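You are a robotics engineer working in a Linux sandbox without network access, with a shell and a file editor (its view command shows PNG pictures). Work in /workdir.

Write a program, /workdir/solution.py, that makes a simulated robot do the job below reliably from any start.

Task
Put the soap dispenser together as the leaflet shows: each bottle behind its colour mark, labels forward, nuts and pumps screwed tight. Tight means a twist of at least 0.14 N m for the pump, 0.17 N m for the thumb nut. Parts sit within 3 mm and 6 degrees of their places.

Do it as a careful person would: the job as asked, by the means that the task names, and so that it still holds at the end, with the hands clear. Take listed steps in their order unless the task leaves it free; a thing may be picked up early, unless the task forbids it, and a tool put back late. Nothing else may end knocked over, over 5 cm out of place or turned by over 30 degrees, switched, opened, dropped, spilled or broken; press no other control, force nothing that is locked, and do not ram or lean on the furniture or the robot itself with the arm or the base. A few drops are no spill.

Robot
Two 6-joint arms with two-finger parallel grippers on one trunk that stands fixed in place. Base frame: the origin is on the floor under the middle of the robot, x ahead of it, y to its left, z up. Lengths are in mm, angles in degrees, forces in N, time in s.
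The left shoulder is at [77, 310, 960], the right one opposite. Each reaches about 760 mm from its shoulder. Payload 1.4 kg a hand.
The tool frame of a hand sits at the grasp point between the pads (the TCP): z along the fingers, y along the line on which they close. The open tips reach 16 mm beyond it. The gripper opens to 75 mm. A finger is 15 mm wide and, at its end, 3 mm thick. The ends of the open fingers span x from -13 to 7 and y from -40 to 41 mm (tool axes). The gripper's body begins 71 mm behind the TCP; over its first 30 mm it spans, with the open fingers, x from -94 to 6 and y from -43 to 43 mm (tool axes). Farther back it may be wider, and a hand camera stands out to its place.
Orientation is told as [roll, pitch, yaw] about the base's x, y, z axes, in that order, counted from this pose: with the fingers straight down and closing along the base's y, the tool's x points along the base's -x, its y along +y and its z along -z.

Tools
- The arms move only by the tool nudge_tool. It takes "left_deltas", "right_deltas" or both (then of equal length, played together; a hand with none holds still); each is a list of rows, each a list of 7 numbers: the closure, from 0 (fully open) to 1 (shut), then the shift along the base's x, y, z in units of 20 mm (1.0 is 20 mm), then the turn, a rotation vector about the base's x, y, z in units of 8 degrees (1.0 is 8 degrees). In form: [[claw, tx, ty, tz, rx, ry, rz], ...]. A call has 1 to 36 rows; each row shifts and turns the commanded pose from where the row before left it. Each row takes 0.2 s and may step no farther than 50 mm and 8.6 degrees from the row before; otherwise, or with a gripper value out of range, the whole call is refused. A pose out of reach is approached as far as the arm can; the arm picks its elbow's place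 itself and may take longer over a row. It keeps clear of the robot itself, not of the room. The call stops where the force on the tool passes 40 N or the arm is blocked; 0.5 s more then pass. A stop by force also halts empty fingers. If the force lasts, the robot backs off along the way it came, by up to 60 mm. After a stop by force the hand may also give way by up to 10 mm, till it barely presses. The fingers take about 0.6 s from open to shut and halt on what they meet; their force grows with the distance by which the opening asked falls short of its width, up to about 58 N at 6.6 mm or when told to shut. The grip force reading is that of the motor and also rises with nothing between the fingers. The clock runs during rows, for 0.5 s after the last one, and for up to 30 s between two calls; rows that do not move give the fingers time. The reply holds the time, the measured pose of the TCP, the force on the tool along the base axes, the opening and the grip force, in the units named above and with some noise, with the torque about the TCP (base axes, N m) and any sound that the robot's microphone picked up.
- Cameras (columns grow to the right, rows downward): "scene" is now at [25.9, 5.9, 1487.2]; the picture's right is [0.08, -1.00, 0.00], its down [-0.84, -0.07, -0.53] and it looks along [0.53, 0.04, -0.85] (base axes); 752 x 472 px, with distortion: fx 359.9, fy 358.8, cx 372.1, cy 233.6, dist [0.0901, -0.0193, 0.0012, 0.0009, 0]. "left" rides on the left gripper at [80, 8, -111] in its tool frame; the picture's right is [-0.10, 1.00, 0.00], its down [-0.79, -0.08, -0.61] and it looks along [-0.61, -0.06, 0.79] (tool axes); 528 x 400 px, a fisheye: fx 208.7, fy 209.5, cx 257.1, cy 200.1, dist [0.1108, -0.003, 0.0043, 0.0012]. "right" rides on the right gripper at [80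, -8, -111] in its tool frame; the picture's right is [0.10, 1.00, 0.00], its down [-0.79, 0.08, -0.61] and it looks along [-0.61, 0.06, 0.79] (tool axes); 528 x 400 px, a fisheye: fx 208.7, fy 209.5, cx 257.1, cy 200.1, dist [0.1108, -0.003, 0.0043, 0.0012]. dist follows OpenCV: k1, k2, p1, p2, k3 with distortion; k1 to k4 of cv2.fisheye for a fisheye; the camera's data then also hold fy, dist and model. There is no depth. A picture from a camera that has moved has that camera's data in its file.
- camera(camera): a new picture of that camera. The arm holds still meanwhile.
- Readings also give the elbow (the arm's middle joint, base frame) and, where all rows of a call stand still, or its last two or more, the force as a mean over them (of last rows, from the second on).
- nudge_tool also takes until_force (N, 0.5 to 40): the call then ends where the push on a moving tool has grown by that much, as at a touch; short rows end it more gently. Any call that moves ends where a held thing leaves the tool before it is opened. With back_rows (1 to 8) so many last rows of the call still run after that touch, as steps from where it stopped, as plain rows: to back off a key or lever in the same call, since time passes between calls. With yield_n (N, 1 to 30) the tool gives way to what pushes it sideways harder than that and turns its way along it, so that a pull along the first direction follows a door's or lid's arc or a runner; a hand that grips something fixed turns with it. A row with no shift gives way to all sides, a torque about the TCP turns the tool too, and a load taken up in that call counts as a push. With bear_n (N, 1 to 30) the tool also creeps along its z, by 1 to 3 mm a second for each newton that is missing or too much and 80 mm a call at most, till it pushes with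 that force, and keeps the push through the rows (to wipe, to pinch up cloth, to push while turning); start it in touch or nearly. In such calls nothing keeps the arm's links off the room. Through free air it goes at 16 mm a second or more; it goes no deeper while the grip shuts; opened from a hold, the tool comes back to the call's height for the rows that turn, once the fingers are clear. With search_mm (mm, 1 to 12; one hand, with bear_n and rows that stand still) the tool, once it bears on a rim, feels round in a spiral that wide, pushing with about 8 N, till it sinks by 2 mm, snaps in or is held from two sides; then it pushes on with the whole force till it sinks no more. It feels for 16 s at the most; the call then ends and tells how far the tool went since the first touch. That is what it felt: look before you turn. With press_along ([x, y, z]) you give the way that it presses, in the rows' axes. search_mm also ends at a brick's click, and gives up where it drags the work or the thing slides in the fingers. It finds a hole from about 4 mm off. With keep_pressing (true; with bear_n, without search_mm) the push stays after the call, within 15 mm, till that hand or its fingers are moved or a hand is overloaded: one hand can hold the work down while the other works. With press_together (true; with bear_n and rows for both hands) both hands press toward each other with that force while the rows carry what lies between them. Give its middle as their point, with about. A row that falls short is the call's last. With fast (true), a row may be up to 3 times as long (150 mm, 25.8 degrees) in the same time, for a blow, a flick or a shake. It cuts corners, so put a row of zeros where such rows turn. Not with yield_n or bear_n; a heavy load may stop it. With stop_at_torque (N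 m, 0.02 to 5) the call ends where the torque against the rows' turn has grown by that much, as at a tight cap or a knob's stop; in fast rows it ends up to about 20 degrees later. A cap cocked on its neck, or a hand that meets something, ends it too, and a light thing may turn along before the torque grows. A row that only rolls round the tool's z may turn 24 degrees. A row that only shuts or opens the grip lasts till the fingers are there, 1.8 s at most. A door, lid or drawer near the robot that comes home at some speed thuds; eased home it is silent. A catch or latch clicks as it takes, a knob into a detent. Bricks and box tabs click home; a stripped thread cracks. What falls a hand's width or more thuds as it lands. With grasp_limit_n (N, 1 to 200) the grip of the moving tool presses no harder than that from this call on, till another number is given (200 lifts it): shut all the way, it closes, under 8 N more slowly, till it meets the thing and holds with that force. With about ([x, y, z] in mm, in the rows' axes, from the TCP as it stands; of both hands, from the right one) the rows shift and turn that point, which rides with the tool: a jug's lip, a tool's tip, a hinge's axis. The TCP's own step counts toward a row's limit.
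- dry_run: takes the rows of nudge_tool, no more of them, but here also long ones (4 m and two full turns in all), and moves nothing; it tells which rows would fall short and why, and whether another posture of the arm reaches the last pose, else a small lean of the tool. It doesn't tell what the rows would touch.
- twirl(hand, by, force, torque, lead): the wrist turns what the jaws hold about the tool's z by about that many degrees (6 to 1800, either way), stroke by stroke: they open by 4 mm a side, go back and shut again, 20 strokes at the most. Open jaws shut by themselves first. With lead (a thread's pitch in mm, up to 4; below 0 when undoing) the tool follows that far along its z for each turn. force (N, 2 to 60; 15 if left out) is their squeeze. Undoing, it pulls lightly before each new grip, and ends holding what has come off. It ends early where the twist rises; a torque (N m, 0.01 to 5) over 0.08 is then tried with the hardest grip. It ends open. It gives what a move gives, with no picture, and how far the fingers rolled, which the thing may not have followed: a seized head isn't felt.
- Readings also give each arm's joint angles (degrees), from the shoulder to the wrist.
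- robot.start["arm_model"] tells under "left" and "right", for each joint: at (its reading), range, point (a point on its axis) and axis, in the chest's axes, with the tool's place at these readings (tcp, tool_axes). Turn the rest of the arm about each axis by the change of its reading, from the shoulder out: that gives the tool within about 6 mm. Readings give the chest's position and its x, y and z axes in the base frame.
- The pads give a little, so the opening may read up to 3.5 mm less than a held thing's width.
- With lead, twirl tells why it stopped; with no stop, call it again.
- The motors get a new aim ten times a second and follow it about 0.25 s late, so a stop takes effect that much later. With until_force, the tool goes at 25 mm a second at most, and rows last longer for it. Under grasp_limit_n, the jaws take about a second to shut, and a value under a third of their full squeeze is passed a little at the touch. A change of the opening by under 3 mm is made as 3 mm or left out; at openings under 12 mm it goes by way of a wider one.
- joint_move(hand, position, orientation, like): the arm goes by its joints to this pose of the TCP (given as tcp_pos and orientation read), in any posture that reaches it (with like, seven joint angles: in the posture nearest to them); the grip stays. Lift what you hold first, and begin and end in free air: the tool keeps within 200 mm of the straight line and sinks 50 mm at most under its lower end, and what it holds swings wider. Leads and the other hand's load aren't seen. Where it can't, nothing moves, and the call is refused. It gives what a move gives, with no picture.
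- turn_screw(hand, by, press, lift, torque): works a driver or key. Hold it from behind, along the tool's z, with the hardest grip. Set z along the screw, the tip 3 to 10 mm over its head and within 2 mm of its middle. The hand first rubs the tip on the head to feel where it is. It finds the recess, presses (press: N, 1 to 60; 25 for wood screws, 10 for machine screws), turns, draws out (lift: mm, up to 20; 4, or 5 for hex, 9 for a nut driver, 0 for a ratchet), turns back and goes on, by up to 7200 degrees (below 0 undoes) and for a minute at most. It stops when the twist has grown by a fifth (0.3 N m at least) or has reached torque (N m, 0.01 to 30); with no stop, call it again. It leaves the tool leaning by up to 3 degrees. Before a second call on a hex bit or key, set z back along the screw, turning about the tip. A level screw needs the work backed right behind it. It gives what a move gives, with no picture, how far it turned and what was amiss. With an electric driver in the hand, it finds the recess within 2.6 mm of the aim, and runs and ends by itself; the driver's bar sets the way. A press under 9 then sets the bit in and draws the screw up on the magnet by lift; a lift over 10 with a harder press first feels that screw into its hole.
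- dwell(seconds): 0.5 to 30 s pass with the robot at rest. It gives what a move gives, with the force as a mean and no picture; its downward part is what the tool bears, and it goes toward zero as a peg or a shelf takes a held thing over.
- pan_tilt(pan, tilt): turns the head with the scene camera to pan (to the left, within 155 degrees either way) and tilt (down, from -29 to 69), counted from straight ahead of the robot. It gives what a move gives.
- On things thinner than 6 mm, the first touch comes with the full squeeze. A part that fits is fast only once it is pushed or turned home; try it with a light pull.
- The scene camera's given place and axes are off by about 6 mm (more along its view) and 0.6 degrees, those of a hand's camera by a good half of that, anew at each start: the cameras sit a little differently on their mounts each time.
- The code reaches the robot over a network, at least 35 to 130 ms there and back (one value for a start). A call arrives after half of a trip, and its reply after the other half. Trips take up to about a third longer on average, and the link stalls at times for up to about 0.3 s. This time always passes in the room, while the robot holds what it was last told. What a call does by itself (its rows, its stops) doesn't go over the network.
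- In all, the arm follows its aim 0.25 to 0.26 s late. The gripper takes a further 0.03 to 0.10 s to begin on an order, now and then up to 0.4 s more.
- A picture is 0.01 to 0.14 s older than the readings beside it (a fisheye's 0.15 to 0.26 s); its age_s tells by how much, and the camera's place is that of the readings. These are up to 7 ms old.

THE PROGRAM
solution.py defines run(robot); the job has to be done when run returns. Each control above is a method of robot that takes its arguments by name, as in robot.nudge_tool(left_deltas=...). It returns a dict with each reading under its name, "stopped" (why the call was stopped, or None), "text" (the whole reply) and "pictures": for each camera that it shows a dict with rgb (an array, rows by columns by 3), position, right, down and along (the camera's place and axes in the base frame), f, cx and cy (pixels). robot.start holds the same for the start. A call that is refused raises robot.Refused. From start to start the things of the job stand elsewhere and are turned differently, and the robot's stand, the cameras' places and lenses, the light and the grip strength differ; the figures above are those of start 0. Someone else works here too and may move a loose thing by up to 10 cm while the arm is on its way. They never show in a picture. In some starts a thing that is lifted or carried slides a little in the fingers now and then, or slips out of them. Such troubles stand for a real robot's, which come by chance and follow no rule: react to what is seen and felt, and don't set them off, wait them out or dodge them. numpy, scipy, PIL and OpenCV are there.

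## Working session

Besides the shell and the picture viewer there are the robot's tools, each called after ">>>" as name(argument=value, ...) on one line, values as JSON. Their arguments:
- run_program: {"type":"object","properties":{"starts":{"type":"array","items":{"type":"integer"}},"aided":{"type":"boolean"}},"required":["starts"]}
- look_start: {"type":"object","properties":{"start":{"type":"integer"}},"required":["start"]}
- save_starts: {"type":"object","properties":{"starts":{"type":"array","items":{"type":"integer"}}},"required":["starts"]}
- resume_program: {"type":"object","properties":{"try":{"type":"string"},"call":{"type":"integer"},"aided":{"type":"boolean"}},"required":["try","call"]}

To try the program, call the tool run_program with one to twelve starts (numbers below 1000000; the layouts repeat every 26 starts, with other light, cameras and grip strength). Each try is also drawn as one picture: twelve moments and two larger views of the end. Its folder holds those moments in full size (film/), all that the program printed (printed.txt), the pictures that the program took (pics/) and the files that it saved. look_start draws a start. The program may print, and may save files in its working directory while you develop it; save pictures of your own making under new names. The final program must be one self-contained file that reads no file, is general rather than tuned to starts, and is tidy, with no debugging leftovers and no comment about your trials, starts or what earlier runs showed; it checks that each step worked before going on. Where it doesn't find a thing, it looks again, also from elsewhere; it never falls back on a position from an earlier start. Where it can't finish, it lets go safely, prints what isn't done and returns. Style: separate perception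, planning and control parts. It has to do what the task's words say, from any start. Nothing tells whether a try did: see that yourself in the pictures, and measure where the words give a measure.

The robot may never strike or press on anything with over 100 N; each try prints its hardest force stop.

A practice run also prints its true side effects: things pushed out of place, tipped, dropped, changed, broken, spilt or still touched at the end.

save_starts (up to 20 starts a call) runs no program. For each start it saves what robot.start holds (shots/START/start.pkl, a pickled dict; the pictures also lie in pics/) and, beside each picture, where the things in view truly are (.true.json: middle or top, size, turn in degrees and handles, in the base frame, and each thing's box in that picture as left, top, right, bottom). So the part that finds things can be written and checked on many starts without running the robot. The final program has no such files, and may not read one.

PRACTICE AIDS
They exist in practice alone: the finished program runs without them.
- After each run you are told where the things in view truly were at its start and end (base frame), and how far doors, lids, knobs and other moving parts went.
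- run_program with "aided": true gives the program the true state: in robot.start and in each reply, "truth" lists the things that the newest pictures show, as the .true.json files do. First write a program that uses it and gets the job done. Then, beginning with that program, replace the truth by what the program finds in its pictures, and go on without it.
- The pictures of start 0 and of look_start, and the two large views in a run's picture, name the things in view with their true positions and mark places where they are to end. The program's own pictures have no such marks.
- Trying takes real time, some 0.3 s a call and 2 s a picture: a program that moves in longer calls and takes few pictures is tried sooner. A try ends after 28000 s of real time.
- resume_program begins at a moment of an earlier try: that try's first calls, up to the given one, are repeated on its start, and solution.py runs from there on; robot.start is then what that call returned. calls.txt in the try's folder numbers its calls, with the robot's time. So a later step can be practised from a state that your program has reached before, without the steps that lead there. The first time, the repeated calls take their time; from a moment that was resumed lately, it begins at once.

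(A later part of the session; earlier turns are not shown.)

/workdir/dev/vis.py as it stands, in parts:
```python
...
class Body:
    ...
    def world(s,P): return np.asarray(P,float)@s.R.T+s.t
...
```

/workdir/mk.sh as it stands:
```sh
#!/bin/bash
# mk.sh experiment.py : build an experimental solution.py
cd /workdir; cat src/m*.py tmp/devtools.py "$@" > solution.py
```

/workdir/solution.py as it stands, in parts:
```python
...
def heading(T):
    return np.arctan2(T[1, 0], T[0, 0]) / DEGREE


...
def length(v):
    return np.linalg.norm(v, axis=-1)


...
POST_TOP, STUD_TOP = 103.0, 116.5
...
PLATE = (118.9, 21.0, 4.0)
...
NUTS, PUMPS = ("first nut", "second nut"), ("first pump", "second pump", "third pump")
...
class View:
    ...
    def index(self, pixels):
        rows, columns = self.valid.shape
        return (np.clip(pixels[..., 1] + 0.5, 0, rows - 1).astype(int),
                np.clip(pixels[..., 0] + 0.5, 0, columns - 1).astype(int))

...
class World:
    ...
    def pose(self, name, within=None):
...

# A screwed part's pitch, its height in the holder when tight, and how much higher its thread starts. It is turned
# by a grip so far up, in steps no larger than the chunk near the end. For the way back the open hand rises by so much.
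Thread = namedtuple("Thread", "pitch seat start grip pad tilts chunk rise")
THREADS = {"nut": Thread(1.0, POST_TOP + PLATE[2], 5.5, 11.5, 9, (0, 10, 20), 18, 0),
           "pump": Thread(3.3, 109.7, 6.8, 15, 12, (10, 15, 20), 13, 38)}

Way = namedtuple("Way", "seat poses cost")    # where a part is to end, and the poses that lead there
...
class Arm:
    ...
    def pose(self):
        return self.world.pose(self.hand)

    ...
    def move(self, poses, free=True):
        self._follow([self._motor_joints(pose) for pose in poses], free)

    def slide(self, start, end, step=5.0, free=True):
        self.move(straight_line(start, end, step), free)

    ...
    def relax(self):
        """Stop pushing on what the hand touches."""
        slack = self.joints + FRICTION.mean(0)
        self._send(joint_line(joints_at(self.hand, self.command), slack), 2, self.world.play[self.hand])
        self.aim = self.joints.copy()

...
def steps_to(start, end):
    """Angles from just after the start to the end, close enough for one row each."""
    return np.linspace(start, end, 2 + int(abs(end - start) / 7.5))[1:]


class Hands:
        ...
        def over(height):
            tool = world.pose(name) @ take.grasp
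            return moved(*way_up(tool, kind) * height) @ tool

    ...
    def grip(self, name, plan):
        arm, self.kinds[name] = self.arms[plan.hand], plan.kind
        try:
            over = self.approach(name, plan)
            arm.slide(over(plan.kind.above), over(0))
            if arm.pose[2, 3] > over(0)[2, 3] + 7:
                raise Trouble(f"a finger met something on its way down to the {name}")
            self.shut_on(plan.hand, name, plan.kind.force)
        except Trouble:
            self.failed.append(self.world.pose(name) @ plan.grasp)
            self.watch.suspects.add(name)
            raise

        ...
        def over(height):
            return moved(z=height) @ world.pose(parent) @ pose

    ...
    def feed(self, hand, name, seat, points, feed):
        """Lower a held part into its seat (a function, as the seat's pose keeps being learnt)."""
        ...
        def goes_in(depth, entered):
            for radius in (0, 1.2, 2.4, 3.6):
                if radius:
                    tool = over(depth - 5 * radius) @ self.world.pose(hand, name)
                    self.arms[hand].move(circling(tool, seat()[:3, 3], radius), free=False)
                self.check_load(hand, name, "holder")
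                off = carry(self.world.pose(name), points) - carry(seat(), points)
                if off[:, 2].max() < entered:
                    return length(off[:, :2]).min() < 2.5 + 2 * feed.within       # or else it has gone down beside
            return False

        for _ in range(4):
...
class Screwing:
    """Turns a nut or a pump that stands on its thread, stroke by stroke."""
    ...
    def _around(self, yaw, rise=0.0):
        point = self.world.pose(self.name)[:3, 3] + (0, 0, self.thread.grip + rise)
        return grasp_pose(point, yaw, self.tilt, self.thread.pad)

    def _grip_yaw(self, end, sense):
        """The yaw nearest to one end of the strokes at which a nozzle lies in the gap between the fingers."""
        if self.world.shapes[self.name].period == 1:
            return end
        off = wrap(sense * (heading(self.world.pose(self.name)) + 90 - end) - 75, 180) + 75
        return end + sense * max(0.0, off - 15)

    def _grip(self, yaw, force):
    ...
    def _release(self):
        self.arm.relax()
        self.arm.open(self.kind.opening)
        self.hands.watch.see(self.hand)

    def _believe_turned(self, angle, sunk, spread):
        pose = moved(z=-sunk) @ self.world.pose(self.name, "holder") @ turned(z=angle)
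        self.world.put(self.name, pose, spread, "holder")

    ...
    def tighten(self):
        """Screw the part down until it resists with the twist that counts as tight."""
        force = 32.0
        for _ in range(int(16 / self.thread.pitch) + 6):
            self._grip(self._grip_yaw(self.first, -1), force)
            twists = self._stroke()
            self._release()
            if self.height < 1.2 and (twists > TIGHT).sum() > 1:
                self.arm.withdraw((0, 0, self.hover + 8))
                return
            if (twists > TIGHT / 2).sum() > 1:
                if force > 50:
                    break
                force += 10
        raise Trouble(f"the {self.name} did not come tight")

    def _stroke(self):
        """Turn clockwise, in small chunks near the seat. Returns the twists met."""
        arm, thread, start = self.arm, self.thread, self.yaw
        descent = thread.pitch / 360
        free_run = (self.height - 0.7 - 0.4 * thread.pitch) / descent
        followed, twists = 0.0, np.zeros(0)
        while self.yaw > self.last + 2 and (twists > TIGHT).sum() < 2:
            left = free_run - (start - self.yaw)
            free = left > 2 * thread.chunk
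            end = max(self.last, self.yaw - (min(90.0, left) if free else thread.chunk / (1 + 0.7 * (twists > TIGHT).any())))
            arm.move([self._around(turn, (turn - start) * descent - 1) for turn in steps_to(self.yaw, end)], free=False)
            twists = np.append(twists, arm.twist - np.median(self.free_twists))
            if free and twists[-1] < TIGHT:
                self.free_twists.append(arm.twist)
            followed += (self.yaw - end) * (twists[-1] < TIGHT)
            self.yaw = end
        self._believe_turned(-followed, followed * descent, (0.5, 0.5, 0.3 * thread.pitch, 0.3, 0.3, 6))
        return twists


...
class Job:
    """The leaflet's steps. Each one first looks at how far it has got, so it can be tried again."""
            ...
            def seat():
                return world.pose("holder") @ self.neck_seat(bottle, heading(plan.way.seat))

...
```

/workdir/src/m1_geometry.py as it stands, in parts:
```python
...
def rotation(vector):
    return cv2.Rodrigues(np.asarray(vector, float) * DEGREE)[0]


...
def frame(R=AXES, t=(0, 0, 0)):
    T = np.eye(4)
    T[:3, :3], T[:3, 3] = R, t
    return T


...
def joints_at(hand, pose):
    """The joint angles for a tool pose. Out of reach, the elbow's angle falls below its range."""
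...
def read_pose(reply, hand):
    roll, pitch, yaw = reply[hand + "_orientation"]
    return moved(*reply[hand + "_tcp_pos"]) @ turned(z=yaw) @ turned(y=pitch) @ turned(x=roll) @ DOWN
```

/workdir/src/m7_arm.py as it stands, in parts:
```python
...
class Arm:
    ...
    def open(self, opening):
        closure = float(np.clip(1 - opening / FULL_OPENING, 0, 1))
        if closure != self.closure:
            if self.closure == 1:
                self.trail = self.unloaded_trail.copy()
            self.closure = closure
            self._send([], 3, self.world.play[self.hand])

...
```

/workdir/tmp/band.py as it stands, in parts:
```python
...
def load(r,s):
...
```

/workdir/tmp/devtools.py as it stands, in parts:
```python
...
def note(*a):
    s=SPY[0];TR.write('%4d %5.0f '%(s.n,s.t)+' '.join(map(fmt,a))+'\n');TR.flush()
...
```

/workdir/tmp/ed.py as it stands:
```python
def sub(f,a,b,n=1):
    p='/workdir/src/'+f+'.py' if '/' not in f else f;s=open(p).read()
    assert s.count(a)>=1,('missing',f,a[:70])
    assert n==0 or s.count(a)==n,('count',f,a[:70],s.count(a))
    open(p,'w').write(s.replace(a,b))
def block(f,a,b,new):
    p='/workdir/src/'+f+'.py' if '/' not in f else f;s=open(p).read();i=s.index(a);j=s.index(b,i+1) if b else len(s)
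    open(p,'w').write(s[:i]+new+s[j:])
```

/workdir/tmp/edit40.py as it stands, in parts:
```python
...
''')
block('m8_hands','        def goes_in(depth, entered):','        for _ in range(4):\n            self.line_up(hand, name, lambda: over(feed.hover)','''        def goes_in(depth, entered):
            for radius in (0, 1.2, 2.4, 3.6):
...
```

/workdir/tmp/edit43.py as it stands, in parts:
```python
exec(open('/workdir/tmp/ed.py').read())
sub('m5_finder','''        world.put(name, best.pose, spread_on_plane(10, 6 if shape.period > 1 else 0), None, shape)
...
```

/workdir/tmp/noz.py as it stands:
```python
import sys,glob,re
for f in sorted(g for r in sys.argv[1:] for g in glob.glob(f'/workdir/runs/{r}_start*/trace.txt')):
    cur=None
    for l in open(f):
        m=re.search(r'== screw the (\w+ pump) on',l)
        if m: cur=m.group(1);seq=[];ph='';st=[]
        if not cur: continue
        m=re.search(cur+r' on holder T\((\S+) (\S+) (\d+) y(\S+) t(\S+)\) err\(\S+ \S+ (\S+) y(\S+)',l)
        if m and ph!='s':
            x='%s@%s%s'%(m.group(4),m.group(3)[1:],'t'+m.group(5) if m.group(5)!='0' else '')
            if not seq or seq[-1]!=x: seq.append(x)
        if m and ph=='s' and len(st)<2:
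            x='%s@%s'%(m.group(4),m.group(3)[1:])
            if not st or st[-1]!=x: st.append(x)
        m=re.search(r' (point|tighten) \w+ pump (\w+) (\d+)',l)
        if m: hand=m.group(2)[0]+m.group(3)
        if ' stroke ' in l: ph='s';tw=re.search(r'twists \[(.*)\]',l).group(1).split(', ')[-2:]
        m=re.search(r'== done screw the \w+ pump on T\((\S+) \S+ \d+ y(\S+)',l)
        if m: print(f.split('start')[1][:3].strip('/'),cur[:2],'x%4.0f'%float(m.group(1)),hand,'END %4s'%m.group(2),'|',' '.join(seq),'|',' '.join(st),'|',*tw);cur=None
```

```bash
cd /workdir && cat > tmp/p4.py <<'EOF'
exec(open('/workdir/tmp/lib.py').read())
run,s,a,b=sys.argv[1],sys.argv[2],int(sys.argv[3]),int(sys.argv[4]);hand=sys.argv[5]
L=pickle.load(open(f'/workdir/runs/{run}_start{s}/log.pkl','rb'));st=pickle.load(open(sorted(glob.glob(f'/workdir/runs/{run}_start{s}/ck_*.pkl'))[0],'rb'))[5];C=read_pose(st,hand)
for n,k,kw,o in L:
    if k=='nudge_tool' and hand+'_deltas' in kw:
        for r in kw[hand+'_deltas']: C=frame(rotation(np.array(r[4:])*8)@C[:3,:3],C[:3,3]+np.array(r[1:4])*20)
        if o['stopped']: C=read_pose(o,hand)
    if a<=n<=b and k!='camera' and (k!='nudge_tool' or hand+'_deltas' in kw):
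        q=joints_at(hand,read_pose(o,hand));print(n,k[:5],len(kw.get(hand+'_deltas',[])),'q',q.round(0),'cmd-q',(joints_at(hand,C)-q).round(1),'dp',(C[:3,3]-read_pose(o,hand)[:3,3]).round(0),'F',np.round(o[hand+'_force']))
EOF
python3 tmp/p4.py 040 70 108 123 left; python3 tmp/p4.py 040 70 147 165 left; grep -c JOINTMOVE runs/040_*/trace.txt | cut -c15-40 | tr '\n' ' '
```

```text
109 nudge 4 q [-23.  26. 100.  52.   5.  41.] cmd-q [-0.1 -0.1  0.  -0.1 -0.   0. ] dp [ 0. -1.  1.] F [-2.  0.  1.]
110 nudge 3 q [-23.  26. 100.  52.   5.  41.] cmd-q [-0.  -0.1 -0.1 -0.  -0.1  0.1] dp [ 0. -1.  1.] F [ 0.  0. -1.]
111 nudge 8 q [-23.  22.  94.  61.   5.  41.] cmd-q [-0.4 -1.  -1.7  0.9  0.5 -0.2] dp [ 5. -3. 13.] F [-1.  1. -2.]
112 joint 0 q [-23.  22.  94.  61.   5.  41.] cmd-q [-0.3 -1.  -1.6  0.9  0.5 -0.2] dp [ 4. -2. 12.] F [-1.  1. -2.]
114 nudge 3 q [-23.  22.  93.  61.   5.  41.] cmd-q [-0.4 -1.  -1.1  0.6  0.6 -0.2] dp [ 3. -2. 10.] F [-1.  2. -2.]
115 nudge 21 q [-53.  62.  52.  58.  15.  53.] cmd-q [-0.1  0.1  1.8 -0.9  0.6  0.3] dp [-3.  5. -9.] F [ 1. -2.  1.]
116 joint 0 q [-53.  61.  53.  57.  15.  53.] cmd-q [-0.1  0.3  0.5 -0.5  0.7  0.3] dp [-0.  1. -4.] F [ 2. -2.  1.]
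118 nudge 10 q [-53.  62.  55.  55.  16.  52.] cmd-q [ 0.5  0.6  0.8 -0.6 -0.6  0.4] dp [-0.  4. -9.] F [ 1. -2.  1.]
120 nudge 10 q [-53.  62.  54.  55.  15.  52.] cmd-q [ 0.5  0.5  0.8 -1.  -0.6  0.6] dp [ 1.  2. -8.] F [ 2. -2.  1.]
122 nudge 7 q [-53.  62.  56.  52.  16.  53.] cmd-q [-0.1  1.5  0.6 -0.7  0.6  0.3] dp [ -2.   5. -15.] F [-0. -0.  2.]
123 nudge 9 q [-53.  59.  51.  61.  16.  53.] cmd-q [-0.3 -1.2 -2.4  1.4  0.6  0.3] dp [ 4. -6. 21.] F [ 0.  0. -1.]
148 nudge 27 q [-22.  14. 115.  28. -29. -41.] cmd-q [ 0.5  0.5 -0.  -1.4 -1.7 -0.8] dp [ 4. -3.  0.] F [-1.  0. -0.]
150 nudge 10 q [-22.  15. 116.  24. -30. -42.] cmd-q [ 0.3  0.4  0.6 -2.  -1.3  0.5] dp [ 2. -3. -2.] F [ 1.  0. -0.]
151 nudge 10 q [-22.  14. 117.  23. -30. -42.] cmd-q [ 0.1  0.6 -0.  -1.7 -1.2  0.6] dp [ 4. -5. -0.] F [-0. -0. -0.]
152 nudge 10 q [-23.  15. 116.  23. -29. -42.] cmd-q [ 0.6  0.3  0.7 -2.  -1.6  0.5] dp [ 2. -2. -1.] F [-0. -0.  0.]
153 nudge 10 q [-22.  15. 117.  23. -30. -41.] cmd-q [ 0.4  0.1  0.4 -1.8 -1.5  0.4] dp [ 3. -3.  1.] F [ 2. -2.  0.]
154 nudge 10 q [-22.  14. 117.  23. -30. -42.] cmd-q [ 0.3  0.4  0.2 -1.8 -1.4  0.5] dp [ 3. -4. -0.] F [-0. -0. -0.]
156 nudge 6 q [-23.  15. 118.  21. -29. -42.] cmd-q [-0.2  1.3  0.8 -2.3  0.2 -0.7] dp [  2.  -2. -10.] F [-1.  0.  4.]
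158 nudge 20 q [-22.  15. 118.  18. -31. -41.] cmd-q [ 0.1  0.1  1.3 -1.1  1.8  0. ] dp [-1.  6. -7.] F [ 2. -1.  4.]
160 nudge 20 q [-21.  15. 121.  12. -33. -41.] cmd-q [ 0.3  0.6  1.3  0.1  2.5 -0. ] dp [ -4.  11. -13.] F [ 2. -1.  3.]
162 nudge 20 q [-20.  15. 125.   3. -38. -40.] cmd-q [ 0.2  0.6  1.8  1.1  3.6 -0.3] dp [ -9.  15. -19.] F [ 1. -1.  6.]
164 nudge 7 q [-16.  11. 132.  -3. -44. -38.] cmd-q [ 0.2 -1.7 -0.8 -0.3 -1.7  0.5] dp [ 5. -5. 18.] F [ 1. -1. -4.]
165 nudge 10 q [-16.  11. 133.  -3. -44. -38.] cmd-q [ 0.5  0.2  0.7 -2.5 -1.7  0.4] dp [ 2. -2.  2.] F [0. 0. 0.]
64/trace.txt:1 65/trace.txt:1 66/trace.txt:3 67/trace.txt:4 68/trace.txt:3 69/trace.txt:0 70/trace.txt:5 71/trace.txt:3 72/trace.txt:1 73/trace.txt:1 74/trace.txt:2 75/trace.txt:7 
```

```bash
cd /workdir && cat > tmp/edit44.py <<'EOF'
exec(open('/workdir/tmp/ed.py').read())
sub('m8_hands','''            if arm.pose[2, 3] > over(0)[2, 3] + 7:
''','''            if arm.pose[2, 3] > over(0)[2, 3] + 3.5:
                arm.move([over(0)])
            if arm.pose[2, 3] > over(0)[2, 3] + 7:
''')
sub('m8_hands','''                if off[:, 2].max() < entered:
                    return length(off[:, :2]).min() < 2.5 + 2 * feed.within       # or else it has gone down beside
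            return False
''','''                if length(off[:, :2]).min() > 2.5 + 2 * feed.within:      # it is sliding off
                    return False
                if off[:, 2].max() < entered:
                    return True
            return False
''')
sub('m8_hands','''        force = 32.0
        for _ in range(int(16 / self.thread.pitch) + 6):
            self._grip(self._grip_yaw(self.first, -1), force)
            twists = self._stroke()
''','''        force = 32.0
        for count in range(int(16 / self.thread.pitch) + 6):
            self._grip(self._grip_yaw(self.first, -1), force)
            twists = self._stroke(1 if count else self.thread.press)
''')
sub('m8_hands','''    def _stroke(self):
        """Turn clockwise, in small chunks near the seat. Returns the twists met."""
        arm, thread, start = self.arm, self.thread, self.yaw
''','''    def _stroke(self, press):
        """Turn clockwise, aiming so much too low, in small chunks near the seat. Returns the twists met."""
        arm, thread, start = self.arm, self.thread, self.yaw
        if press > 1:
            arm.slide(self._around(start), self._around(start, -press), 2, free=False)
''')
sub('m8_hands','(turn - start) * descent - 1) for turn','(turn - start) * descent - press) for turn')
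sub('m6_plan','''# A screwed part's pitch, its height in the holder when tight, and how much higher its thread starts. It is turned
# by a grip so far up, in steps no larger than the chunk near the end. For the way back the open hand rises by so much.
Thread = namedtuple("Thread", "pitch seat start grip pad tilts chunk rise")
THREADS = {"nut": Thread(1.0, POST_TOP + PLATE[2], 5.5, 11.5, 9, (0, 10, 20), 18, 0),
           "pump": Thread(3.3, 109.7, 6.8, 15, 12, (10, 15, 20), 13, 38)}''','''# A screwed part's pitch, its height in the holder when tight, and how much higher its thread starts. It is turned
# by a grip so far up, pressed so far down in the first stroke, and in steps no larger than the chunk near the end.
# For the way back the open hand rises by so much.
Thread = namedtuple("Thread", "pitch seat start grip pad tilts press chunk rise")
THREADS = {"nut": Thread(1.0, POST_TOP + PLATE[2], 5.5, 11.5, 9, (0, 10, 20), 1, 18, 0),
           "pump": Thread(3.3, 109.7, 6.8, 15, 12, (10, 15, 20), 6, 13, 38)}''')
EOF
python3 tmp/edit44.py; sed -i 's/hook(Screwing,._stroke.,after=lambda s,o:/hook(Screwing,"_stroke",after=lambda s,o,*a:/' tmp/devtools.py
cat > tmp/e25.py <<'EOF'
# practice only: ways to point the nozzle
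TRIES=3
_steps=Job.steps
Job.steps=lambda s:[x for i,x in enumerate(_steps(s)) if i in (0,1,2,3,4,8,9,10)]
def point(self,goal):
    v=(PUMPS.index(self.name)+int(abs(SPY[0].start['left_tcp_pos'][0]*10)))%3;note('point',self.name,self.hand,self.tilt);note('VARIANT',v);arm=self.arm
    if v==1:
        self._grip(self._grip_yaw(self.first,-1),self.kind.force);a=self.yaw;b=max(self.last,a-40)
        arm.move([self._around(a,-3),self._around(a,-6),self._around(a,-6)]+[self._around(y,-6) for y in steps_to(a,b)],False);self.yaw=b
        self._believe_turned(b-a,0,(.5,.5,.5,.5,.5,5));self._release()
    for k in range(4):
        turn=(goal-heading(self.world.pose(self.name,'holder'))+8)%360-8
        if turn<3.5: return
        self._grip(self._grip_yaw(self.last,1),self.kind.force);a,b=self.yaw,min(self.yaw+turn,self.first)
        z=3 if v==2 else -2
        arm.relax();z0=arm.pose[2,3]
        arm.move([self._around(a,z)]+[self._around(y,z) for y in steps_to(a,b)],False);note('  rose',arm.pose[2,3]-z0,'F',arm.reply[self.hand+'_force'][2])
        if v==2: arm.move([self._around(b,z) for z in (1,-1,-3)],False)
        self.yaw=b;self._believe_turned(b-a,0,(.5,.5,.5,.5,.5,5));self._release()
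Screwing.point=point
EOF
./mk.sh tmp/e25.py; sed -i "s/m=re.search(r' (point|tighten)/m=re.search(r'VARIANT (.)|rose (\\\\S+)',l)\n        if m: seq.append('V'+m.group(1) if m.group(1) else '^'+m.group(2)[:4])\n        m=re.search(r' (point|tighten)/" tmp/noz.py; python3 tmp/noz.py 040 | head -1; python3 -c "import ast;ast.parse(open('solution.py').read())"
```

```text
64 fi x -53 l10 END  154 | 155@08 0@07 | -81@07 100@05 | 0.17 0.41
```

>>> run_program(starts=[76,77,78,79,80,81,82,83], aided=true)

```text
start 76: the program ran to its end; ended at 528 s after 217 calls; force stops 0; side effects: none; picture: runs/041_start76/film.png
truly, at the start (base frame, mm): dispenser holder middle [495.0, 57.0, 798.0], turned 98.0 degrees; shampoo refill bottle middle [602.0, 280.0, 806.0], turned -93.0 degrees; conditioner refill bottle middle [562.0, 351.0, 806.0], turned -116.0 degrees; body wash refill bottle middle [497.0, 285.0, 806.0], turned -93.0 degrees; lock plate middle [471.0, -169.0, 763.0], turned -1.0 degrees; drip pan middle [423.0, 377.0, 757.0], turned 89.0 degrees; pump middle [617.0, -167.0, 813.0], turned -91.0 degrees; pump middle [615.0, -237.0, 813.0], turned -91.0 degrees; pump middle [614.0, -307.0, 813.0], turned -91.0 degrees; thumb nut middle [405.0, -277.0, 756.0], turned -91.0 degrees; thumb nut middle [470.0, -289.0, 756.0], turned 155.0 degrees; note block middle [358.0, 585.0, 780.0], turned -86.0 degrees; bottle board middle [500.0, 340.0, 744.0], turned -93.0 degrees; steel cup middle [358.0, 680.0, 777.0], turned -90.0 degrees; green caddy middle [535.0, 630.0, 772.0], turned -90.0 degrees; pump board middle [506.0, -235.0, 780.0], turned -91.0 degrees
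truly, at the end (base frame, mm): dispenser holder middle [434.0, 77.0, 798.0], turned 112.0 degrees; shampoo refill bottle middle [435.0, 17.0, 809.0], turned 113.0 degrees; conditioner refill bottle middle [413.0, 69.0, 809.0], turned 113.0 degrees; body wash refill bottle middle [393.0, 121.0, 809.0], turned 111.0 degrees; lock plate middle [471.0, -169.0, 763.0], turned -1.0 degrees; drip pan middle [423.0, 377.0, 757.0], turned 89.0 degrees; pump middle [617.0, -167.0, 813.0], turned -91.0 degrees; pump middle [392.0, 116.0, 848.0], turned -3.0 degrees; pump middle [614.0, -307.0, 813.0], turned -91.0 degrees; thumb nut middle [405.0, -277.0, 756.0], turned -91.0 degrees; thumb nut middle [469.0, -289.0, 756.0], turned 155.0 degrees; note block middle [358.0, 585.0, 780.0], turned -86.0 degrees; steel cup middle [358.0, 680.0, 777.0], turned -90.0 degrees; green caddy middle [535.0, 630.0, 772.0], turned -90.0 degrees; bottle board middle [500.0, 340.0, 744.0], turned -93.0 degrees
Could not screw the first pump on: something holds the left hand back.
Could not screw the first pump on: the fingers did not close on the first pump.
Could not screw the first pump on: the left arm was stopped: stopped in row 2 (left hand): the held thing left the tool; the commanded pose is now the measured one.
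Not done: screw the first pump on; screw the second pump on; screw the third pump on

start 77: the program ran to its end; ended at 1080 s after 492 calls; force stops 0; side effects: none; picture: runs/041_start77/film.png
truly, at the start (base frame, mm): dispenser holder middle [392.0, 163.0, 798.0], turned 29.0 degrees; shampoo refill bottle middle [492.0, 377.0, 806.0], turned -97.0 degrees; conditioner refill bottle middle [464.0, 470.0, 806.0], turned 176.0 degrees; body wash refill bottle middle [384.0, 408.0, 806.0], turned 63.0 degrees; lock plate middle [375.0, -58.0, 763.0], turned -3.0 degrees; drip pan middle [294.0, 516.0, 757.0], turned -83.0 degrees; pump middle [521.0, -61.0, 813.0], turned -93.0 degrees; pump middle [517.0, -131.0, 813.0], turned -93.0 degrees; pump middle [514.0, -200.0, 813.0], turned -93.0 degrees; thumb nut middle [306.0, -165.0, 756.0], turned -93.0 degrees; thumb nut middle [386.0, -169.0, 756.0], turned -93.0 degrees; bottle board middle [394.0, 444.0, 744.0], turned -97.0 degrees; note block middle [258.0, 685.0, 780.0], turned -86.0 degrees; steel cup middle [258.0, 780.0, 777.0], turned -90.0 degrees; green caddy middle [435.0, 730.0, 772.0], turned -90.0 degrees; pump board middle [408.0, -125.0, 780.0], turned -93.0 degrees
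truly, at the end (base frame, mm): dispenser holder middle [337.0, 98.0, 798.0], turned 6.0 degrees; shampoo refill bottle middle [279.0, 114.0, 809.0], turned 4.0 degrees; conditioner refill bottle middle [334.0, 120.0, 809.0], turned 4.0 degrees; body wash refill bottle middle [390.0, 125.0, 809.0], turned 4.0 degrees; lock plate middle [375.0, -58.0, 763.0], turned -3.0 degrees; drip pan middle [294.0, 516.0, 757.0], turned -83.0 degrees; pump middle [278.0, 108.0, 842.0], turned -6.0 degrees; pump middle [332.0, 115.0, 842.0], turned -27.0 degrees; pump middle [389.0, 120.0, 842.0], turned -13.0 degrees; thumb nut middle [306.0, -165.0, 756.0], turned -93.0 degrees; thumb nut middle [386.0, -169.0, 756.0], turned -93.0 degrees; pump board middle [408.0, -125.0, 780.0], turned -93.0 degrees; bottle board middle [394.0, 444.0, 744.0], turned -97.0 degrees
The dispenser is put together.

start 78: the program ran to its end; ended at 1400 s after 618 calls; force stops 0; side effects: none; picture: runs/041_start78/film.png
truly, at the start (base frame, mm): dispenser holder middle [467.0, 77.0, 798.0], turned -64.0 degrees; shampoo refill bottle middle [546.0, 324.0, 806.0], turned -30.0 degrees; conditioner refill bottle middle [487.0, 420.0, 806.0], turned -119.0 degrees; body wash refill bottle middle [456.0, 303.0, 806.0], turned -143.0 degrees; lock plate middle [414.0, -154.0, 763.0], turned 6.0 degrees; drip pan middle [357.0, 403.0, 757.0], turned -83.0 degrees; pump middle [558.0, -134.0, 813.0], turned -84.0 degrees; pump middle [565.0, -204.0, 813.0], turned -84.0 degrees; pump middle [572.0, -274.0, 813.0], turned -84.0 degrees; thumb nut middle [373.0, -269.0, 756.0], turned -166.0 degrees; thumb nut middle [473.0, -277.0, 756.0], turned -61.0 degrees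; bottle board middle [449.0, 390.0, 744.0], turned -83.0 degrees; pump board middle [456.0, -215.0, 780.0], turned -84.0 degrees
truly, at the end (base frame, mm): dispenser holder middle [377.0, 100.0, 798.0], turned -68.0 degrees; shampoo refill bottle middle [376.0, 160.0, 809.0], turned -69.0 degrees; conditioner refill bottle middle [397.0, 108.0, 809.0], turned -69.0 degrees; body wash refill bottle middle [418.0, 56.0, 809.0], turned -69.0 degrees; lock plate middle [414.0, -154.0, 763.0], turned 6.0 degrees; drip pan middle [357.0, 403.0, 757.0], turned -83.0 degrees; pump middle [392.0, 107.0, 842.0], turned -80.0 degrees; pump middle [370.0, 159.0, 842.0], turned -79.0 degrees; pump middle [413.0, 56.0, 842.0], turned -90.0 degrees; thumb nut middle [373.0, -269.0, 756.0], turned -166.0 degrees; thumb nut middle [473.0, -277.0, 756.0], turned -61.0 degrees; pump board middle [456.0, -215.0, 780.0], turned -84.0 degrees; bottle board middle [449.0, 390.0, 744.0], turned -83.0 degrees; leaflet middle [782.0, 142.0, 873.0], turned -101.0 degrees
Could not put the green bottle in: the left arm was stopped: stopped in row 17 (left hand): the held thing left the tool; the commanded pose is now the measured one.
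Could not screw the first pump on: the left arm was stopped: stopped in row 26 (left hand): the held thing left the tool; the commanded pose is now the measured one.
The dispenser is put together.

start 79: the program ran to its end; ended at 1248 s after 574 calls; force stops 0; side effects: none; picture: runs/041_start79/film.png
truly, at the start (base frame, mm): dispenser holder middle [429.0, 134.0, 798.0], turned -12.0 degrees; shampoo refill bottle middle [555.0, 401.0, 806.0], turned -81.0 degrees; conditioner refill bottle middle [479.0, 502.0, 806.0], turned -75.0 degrees; body wash refill bottle middle [444.0, 401.0, 806.0], turned -31.0 degrees; lock plate middle [413.0, -109.0, 763.0], turned 1.0 degrees; drip pan middle [351.0, 350.0, 757.0], turned 112.0 degrees; pump middle [559.0, -101.0, 813.0], turned -89.0 degrees; pump middle [560.0, -171.0, 813.0], turned -89.0 degrees; pump middle [561.0, -241.0, 813.0], turned -89.0 degrees; thumb nut middle [351.0, -220.0, 756.0], turned -89.0 degrees; thumb nut middle [480.0, -223.0, 756.0], turned 111.0 degrees; note block middle [308.0, 635.0, 780.0], turned -86.0 degrees; bottle board middle [443.0, 439.0, 744.0], turned -81.0 degrees; steel cup middle [308.0, 730.0, 777.0], turned -90.0 degrees; green caddy middle [485.0, 680.0, 772.0], turned -90.0 degrees; pump board middle [450.0, -173.0, 780.0], turned -89.0 degrees
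truly, at the end (base frame, mm): dispenser holder middle [361.0, 69.0, 798.0], turned -84.0 degrees; shampoo refill bottle middle [377.0, 127.0, 809.0], turned -86.0 degrees; conditioner refill bottle middle [383.0, 72.0, 809.0], turned -86.0 degrees; body wash refill bottle middle [389.0, 16.0, 809.0], turned -86.0 degrees; lock plate middle [413.0, -109.0, 763.0], turned 1.0 degrees; drip pan middle [351.0, 350.0, 757.0], turned 112.0 degrees; pump middle [377.0, 73.0, 842.0], turned -99.0 degrees; pump middle [372.0, 128.0, 842.0], turned -97.0 degrees; pump middle [383.0, 17.0, 842.0], turned -96.0 degrees; thumb nut middle [351.0, -220.0, 756.0], turned -89.0 degrees; thumb nut middle [480.0, -223.0, 756.0], turned 111.0 degrees; pump board middle [450.0, -173.0, 780.0], turned -89.0 degrees; leaflet middle [784.0, 150.0, 873.0], turned -84.0 degrees
Could not screw the first pump on: the left arm was stopped: stopped in row 26 (left hand): the held thing left the tool; the commanded pose is now the measured one.
Could not screw the second pump on: the left arm was stopped: stopped in row 25 (left hand): the held thing left the tool; the commanded pose is now the measured one.
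The dispenser is put together.

start 80: the program ran to its end; ended at 1225 s after 575 calls; force stops 0; side effects: none; picture: runs/041_start80/film.png
truly, at the start (base frame, mm): dispenser holder middle [488.0, 132.0, 798.0], turned -49.0 degrees; shampoo refill bottle middle [555.0, 378.0, 806.0], turned -90.0 degrees; conditioner refill bottle middle [510.0, 488.0, 806.0], turned -90.0 degrees; body wash refill bottle middle [450.0, 378.0, 806.0], turned -90.0 degrees; lock plate middle [403.0, -86.0, 763.0], turned 2.0 degrees; drip pan middle [341.0, 449.0, 757.0], turned -52.0 degrees; pump middle [549.0, -77.0, 813.0], turned -88.0 degrees; pump middle [551.0, -147.0, 813.0], turned -88.0 degrees; pump middle [553.0, -217.0, 813.0], turned -88.0 degrees; thumb nut middle [342.0, -198.0, 756.0], turned -88.0 degrees; thumb nut middle [448.0, -180.0, 756.0], turned -81.0 degrees; note block middle [308.0, 635.0, 780.0], turned -86.0 degrees; bottle board middle [450.0, 433.0, 744.0], turned -90.0 degrees; steel cup middle [308.0, 730.0, 777.0], turned -90.0 degrees; green caddy middle [485.0, 680.0, 772.0], turned -90.0 degrees; pump board middle [441.0, -150.0, 780.0], turned -88.0 degrees
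truly, at the end (base frame, mm): dispenser holder middle [392.0, 70.0, 798.0], turned 0.0 degrees; shampoo refill bottle middle [336.0, 92.0, 809.0], turned -2.0 degrees; conditioner refill bottle middle [392.0, 92.0, 809.0], turned -2.0 degrees; body wash refill bottle middle [448.0, 92.0, 809.0], turned -2.0 degrees; lock plate middle [403.0, -86.0, 763.0], turned 2.0 degrees; drip pan middle [341.0, 449.0, 757.0], turned -52.0 degrees; pump middle [334.0, 86.0, 842.0], turned -15.0 degrees; pump middle [390.0, 86.0, 842.0], turned -14.0 degrees; pump middle [446.0, 86.0, 842.0], turned -13.0 degrees; thumb nut middle [342.0, -198.0, 756.0], turned -88.0 degrees; thumb nut middle [448.0, -180.0, 756.0], turned -81.0 degrees; pump board middle [441.0, -150.0, 780.0], turned -88.0 degrees; bottle board middle [450.0, 433.0, 744.0], turned -90.0 degrees; leaflet middle [756.0, 144.0, 873.0], turned -95.0 degrees
Could not put the green bottle in: the left arm was stopped: stopped in row 5 (left hand): the held thing left the tool; the commanded pose is now the measured one.
The dispenser is put together.

start 81: the program ran to its end; ended at 1028 s after 470 calls; force stops 0; side effects: none; picture: runs/041_start81/film.png
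truly, at the start (base frame, mm): dispenser holder middle [370.0, 115.0, 798.0], turned 10.0 degrees; shampoo refill bottle middle [492.0, 391.0, 806.0], turned -98.0 degrees; conditioner refill bottle middle [463.0, 507.0, 806.0], turned -98.0 degrees; body wash refill bottle middle [388.0, 406.0, 806.0], turned -98.0 degrees; lock plate middle [375.0, -52.0, 763.0], turned -6.0 degrees; drip pan middle [302.0, 558.0, 757.0], turned -25.0 degrees; pump middle [520.0, -62.0, 813.0], turned -96.0 degrees; pump middle [513.0, -131.0, 813.0], turned -96.0 degrees; pump middle [506.0, -201.0, 813.0], turned -96.0 degrees; thumb nut middle [319.0, -176.0, 756.0], turned 133.0 degrees; thumb nut middle [431.0, -182.0, 756.0], turned -138.0 degrees; pump board middle [404.0, -120.0, 780.0], turned -96.0 degrees; bottle board middle [396.0, 461.0, 744.0], turned -98.0 degrees; note block middle [258.0, 685.0, 780.0], turned -86.0 degrees; steel cup middle [258.0, 780.0, 777.0], turned -90.0 degrees; green caddy middle [435.0, 730.0, 772.0], turned -90.0 degrees
truly, at the end (base frame, mm): dispenser holder middle [338.0, 100.0, 798.0], turned 5.0 degrees; shampoo refill bottle middle [280.0, 117.0, 809.0], turned 3.0 degrees; conditioner refill bottle middle [336.0, 121.0, 809.0], turned 3.0 degrees; body wash refill bottle middle [392.0, 126.0, 809.0], turned 3.0 degrees; lock plate middle [374.0, -52.0, 763.0], turned -6.0 degrees; drip pan middle [302.0, 558.0, 757.0], turned -25.0 degrees; pump middle [390.0, 121.0, 842.0], turned -26.0 degrees; pump middle [279.0, 111.0, 842.0], turned -13.0 degrees; pump middle [335.0, 116.0, 842.0], turned -10.0 degrees; thumb nut middle [318.0, -176.0, 756.0], turned 133.0 degrees; thumb nut middle [430.0, -182.0, 756.0], turned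 -138.0 degrees; pump board middle [404.0, -120.0, 780.0], turned -96.0 degrees; bottle board middle [396.0, 461.0, 744.0], turned -98.0 degrees; leaflet middle [696.0, 216.0, 873.0], turned -92.0 degrees
The dispenser is put together.

start 82: the program ran to its end; ended at 1524 s after 690 calls; force stops 0; side effects: none; picture: runs/041_start82/film.png
truly, at the start (base frame, mm): dispenser holder middle [488.0, 77.0, 798.0], turned 103.0 degrees; shampoo refill bottle middle [554.0, 325.0, 806.0], turned -91.0 degrees; conditioner refill bottle middle [512.0, 436.0, 806.0], turned -91.0 degrees; body wash refill bottle middle [449.0, 327.0, 806.0], turned -91.0 degrees; lock plate middle [429.0, -131.0, 763.0], turned -2.0 degrees; drip pan middle [341.0, 308.0, 757.0], turned -125.0 degrees; pump middle [575.0, -131.0, 813.0], turned -92.0 degrees; pump middle [572.0, -201.0, 813.0], turned -92.0 degrees; pump middle [570.0, -271.0, 813.0], turned -92.0 degrees; thumb nut middle [361.0, -239.0, 756.0], turned -92.0 degrees; thumb nut middle [459.0, -224.0, 756.0], turned -137.0 degrees; pump board middle [463.0, -197.0, 780.0], turned -92.0 degrees; bottle board middle [451.0, 382.0, 744.0], turned -91.0 degrees
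truly, at the end (base frame, mm): dispenser holder middle [418.0, 88.0, 798.0], turned 103.0 degrees; shampoo refill bottle middle [410.0, 29.0, 809.0], turned 102.0 degrees; conditioner refill bottle middle [397.0, 83.0, 809.0], turned 103.0 degrees; body wash refill bottle middle [384.0, 138.0, 809.0], turned 102.0 degrees; lock plate middle [429.0, -131.0, 763.0], turned -2.0 degrees; drip pan middle [341.0, 308.0, 757.0], turned -125.0 degrees; pump middle [415.0, 28.0, 842.0], turned 88.0 degrees; pump middle [398.0, 77.0, 842.0], turned 5.0 degrees; pump middle [389.0, 137.0, 842.0], turned 87.0 degrees; thumb nut middle [361.0, -239.0, 756.0], turned -92.0 degrees; thumb nut middle [458.0, -224.0, 756.0], turned -137.0 degrees; pump board middle [462.0, -197.0, 780.0], turned -92.0 degrees; leaflet middle [783.0, 89.0, 873.0], turned -83.0 degrees; bottle board middle [451.0, 382.0, 744.0], turned -91.0 degrees
Could not put the orange bottle in: the orange bottle would not go in.
Could not put the orange bottle in: the orange bottle would not go in.
The dispenser is put together.

start 83: the program ran to its end; ended at 1106 s after 396 calls; force stops 0; side effects: none; picture: runs/041_start83/film.png
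truly, at the start (base frame, mm): dispenser holder middle [374.0, 149.0, 798.0], turned 18.0 degrees; shampoo refill bottle middle [505.0, 444.0, 806.0], turned -87.0 degrees; conditioner refill bottle middle [452.0, 530.0, 806.0], turned -151.0 degrees; body wash refill bottle middle [405.0, 422.0, 806.0], turned -152.0 degrees; lock plate middle [355.0, -71.0, 763.0], turned 1.0 degrees; drip pan middle [290.0, 454.0, 757.0], turned 67.0 degrees; pump middle [500.0, -64.0, 813.0], turned -89.0 degrees; pump middle [501.0, -134.0, 813.0], turned -89.0 degrees; pump middle [502.0, -204.0, 813.0], turned -89.0 degrees; thumb nut middle [293.0, -182.0, 756.0], turned -89.0 degrees; thumb nut middle [393.0, -190.0, 756.0], turned 67.0 degrees; bottle board middle [397.0, 493.0, 744.0], turned -87.0 degrees; pump board middle [392.0, -136.0, 780.0], turned -89.0 degrees; leaflet middle [723.0, 205.0, 873.0], turned -80.0 degrees
truly, at the end (base frame, mm): dispenser holder middle [353.0, 77.0, 798.0], turned 18.0 degrees; shampoo refill bottle middle [290.0, 81.0, 810.0], turned 18.0 degrees; conditioner refill bottle middle [347.0, 107.0, 843.0], turned -33.0 degrees; body wash refill bottle middle [403.0, 116.0, 810.0], turned 18.0 degrees; lock plate middle [355.0, -71.0, 763.0], turned 1.0 degrees; drip pan middle [290.0, 454.0, 757.0], turned 67.0 degrees; pump middle [500.0, -64.0, 813.0], turned -89.0 degrees; pump middle [406.0, 111.0, 844.0], turned 5.0 degrees; pump middle [378.0, -68.0, 795.0], turned 118.0 degrees; thumb nut middle [293.0, -182.0, 756.0], turned -89.0 degrees; thumb nut middle [393.0, -190.0, 756.0], turned 67.0 degrees; note block middle [258.0, 685.0, 780.0], turned -86.0 degrees; steel cup middle [258.0, 780.0, 777.0], turned -90.0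 degrees; bottle board middle [397.0, 493.0, 744.0], turned -87.0 degrees; green caddy middle [435.0, 730.0, 772.0], turned -90.0 degrees
Could not screw the second pump on: the fingers did not close on the second pump.
Could not screw the second pump on: something holds the right hand back.
Could not screw the second pump on: no hand can get at the second pump.
Not done: screw the second pump on; screw the third pump on
```

```bash
cd /workdir; python3 tmp/noz.py 041 | cut -c1-150; grep -H -E "TROUBLE" runs/041_*/trace.txt | cut -c15-140
```

```text
77 fi x  54 l10 END  -19 | -10@08 V2 -10@08 ^-0.3 -6@09 ^3.69 1@08 | 132@07 -79@05 | 0.22 0.38
77 se x  -3 l10 END  -33 | -31@08 V0 -31@08 ^-0.6 -27@09 | -98@08 82@06 | 0.39 0.37
77 th x -58 l10 END  -12 | -41@08 V1 -41@08 -80@08 ^-0.1 6@08 | -86@08 92@06 | 0.41 0.3
78 fi x -58 l10 END  -11 | 68@08 V0 68@08 61@08 V0 61@08 ^-0.1 -103@08 ^-0.5 5@08 | -177@07 9@06 | 0.14 0.35
78 se x  -1 l10 END  -12 | -9@08 V1 -9@08 -49@08 ^-0.6 13@08 ^-0.9 -120@08 ^-0.2 3@08 | 179@07 -5@06 | 0.2 0.32
78 th x  54 l10 END  -22 | -9@08 V2 -9@08 ^0.28 -1@08 | 169@07 -8@06 | 0.26 0.28
79 fi x -57 l10 END  -12 | 69@08 V2 69@08 63@08 V2 63@08 ^2.0 -88@08 ^0.24 5@08 | -164@07 27@06 | 0.18 0.41
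79 se x  -2 l10 END  -15 | 98@08 V0 98@08 85@08 V0 85@08 ^-0.9 -102@08 ^-0.4 3@08 | -172@07 18@06 | 0.32 0.41
79 th x  54 l10 END  -12 | -10@08 V1 -10@08 -50@08 ^-0.3 18@08 ^-0.0 -112@08 ^-0.6 5@08 | -177@07 3@06 | 0.4 0.33
80 fi x  54 l10 END  -13 | -11@09 V0 -11@09 ^-1.3 -7@09 ^-1.5 -7@09 ^-1.2 -7@09 ^-1.2 -7@09 | 123@07 -71@05 | 0.14 0.36
80 se x  -2 l10 END  -14 | -34@08 V1 -34@08 -74@08 ^-0.7 13@08 ^-1.3 -173@08 ^-1.1 4@08 | 134@07 -77@05 | 0.18 0.28
80 th x -58 l10 END  -15 | -10@08 V2 -10@08 ^0.54 -2@08 ^2.1 4@08 | -76@08 106@07 | 0.15 0.34
81 fi x  54 l10 END  -31 | -28@08 V0 -28@08 ^-0.2 -24@09 | 105@07 -90@05 | 0.44 0.43
81 se x  -2 l10 END  -15 | -11@09 V1 -11@09 -51@08 ^-0.1 2@08 | 131@07 -80@05 | 0.46 0.36
81 th x -58 l10 END  -18 | -9@08 V2 -9@08 ^4.0 1@08 | -84@08 96@06 | 0.33 0.41
82 fi x  54 l10 END  -16 | -110@09 V2 -110@09 ^2.52 0@08 ^3.75 3@08 | -170@07 8@06 | 0.3 0.29
82 se x  -6 l10 END -100 | -98@08 V0 -98@08 ^0.7 -95@09t1 -95@09 | 70@07 -127@05 | 0.86 0.75
82 th x -58 l10 END  -15 | -88@09 V1 -88@09 -127@08 ^-0.9 3@08 | 178@07 -1@06 | 0.36 0.31
83 fi x  55 l10 END  -15 | -19@08 V2 -19@08 ^0.03 -11@08 ^2.86 3@08 | -77@08 99@06 | 0.71 0.61
76/trace.txt: 189   443 TROUBLE in tighten something holds the left hand back
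76/trace.txt: 201   482 TROUBLE in shut_on the fingers did not close on the first pump
76/trace.txt: 213   515 TROUBLE in shut_on the left arm was stopped: stopped in row 2 (left hand): the held thing left the too
78/trace.txt:  43   136 TROUBLE in travel the left arm was stopped: stopped in row 17 (left hand): the held thing left the too
78/trace.txt: 239   612 TROUBLE in fit_pump the left arm was stopped: stopped in row 26 (left hand): the held thing left the t
79/trace.txt: 162   386 TROUBLE in fit_pump the left arm was stopped: stopped in row 26 (left hand): the held thing left the t
79/trace.txt: 319   719 TROUBLE in fit_pump the left arm was stopped: stopped in row 25 (left hand): the held thing left the t
80/trace.txt:  43   132 TROUBLE in lift the left arm was stopped: stopped in row 5 (left hand): the held thing left the tool; 
82/trace.txt: 147   364 TROUBLE in feed the orange bottle would not go in
82/trace.txt: 226   542 TROUBLE in feed the orange bottle would not go in
83/trace.txt: 303   705 TROUBLE in shut_on the fingers did not close on the second pump
83/trace.txt: 346   854 TROUBLE in line_up something holds the right hand back
83/trace.txt: 353   871 TROUBLE in line_up something holds the right hand back
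83/trace.txt: 394  1070 TROUBLE in rearrange no hand can get at the second pump
```

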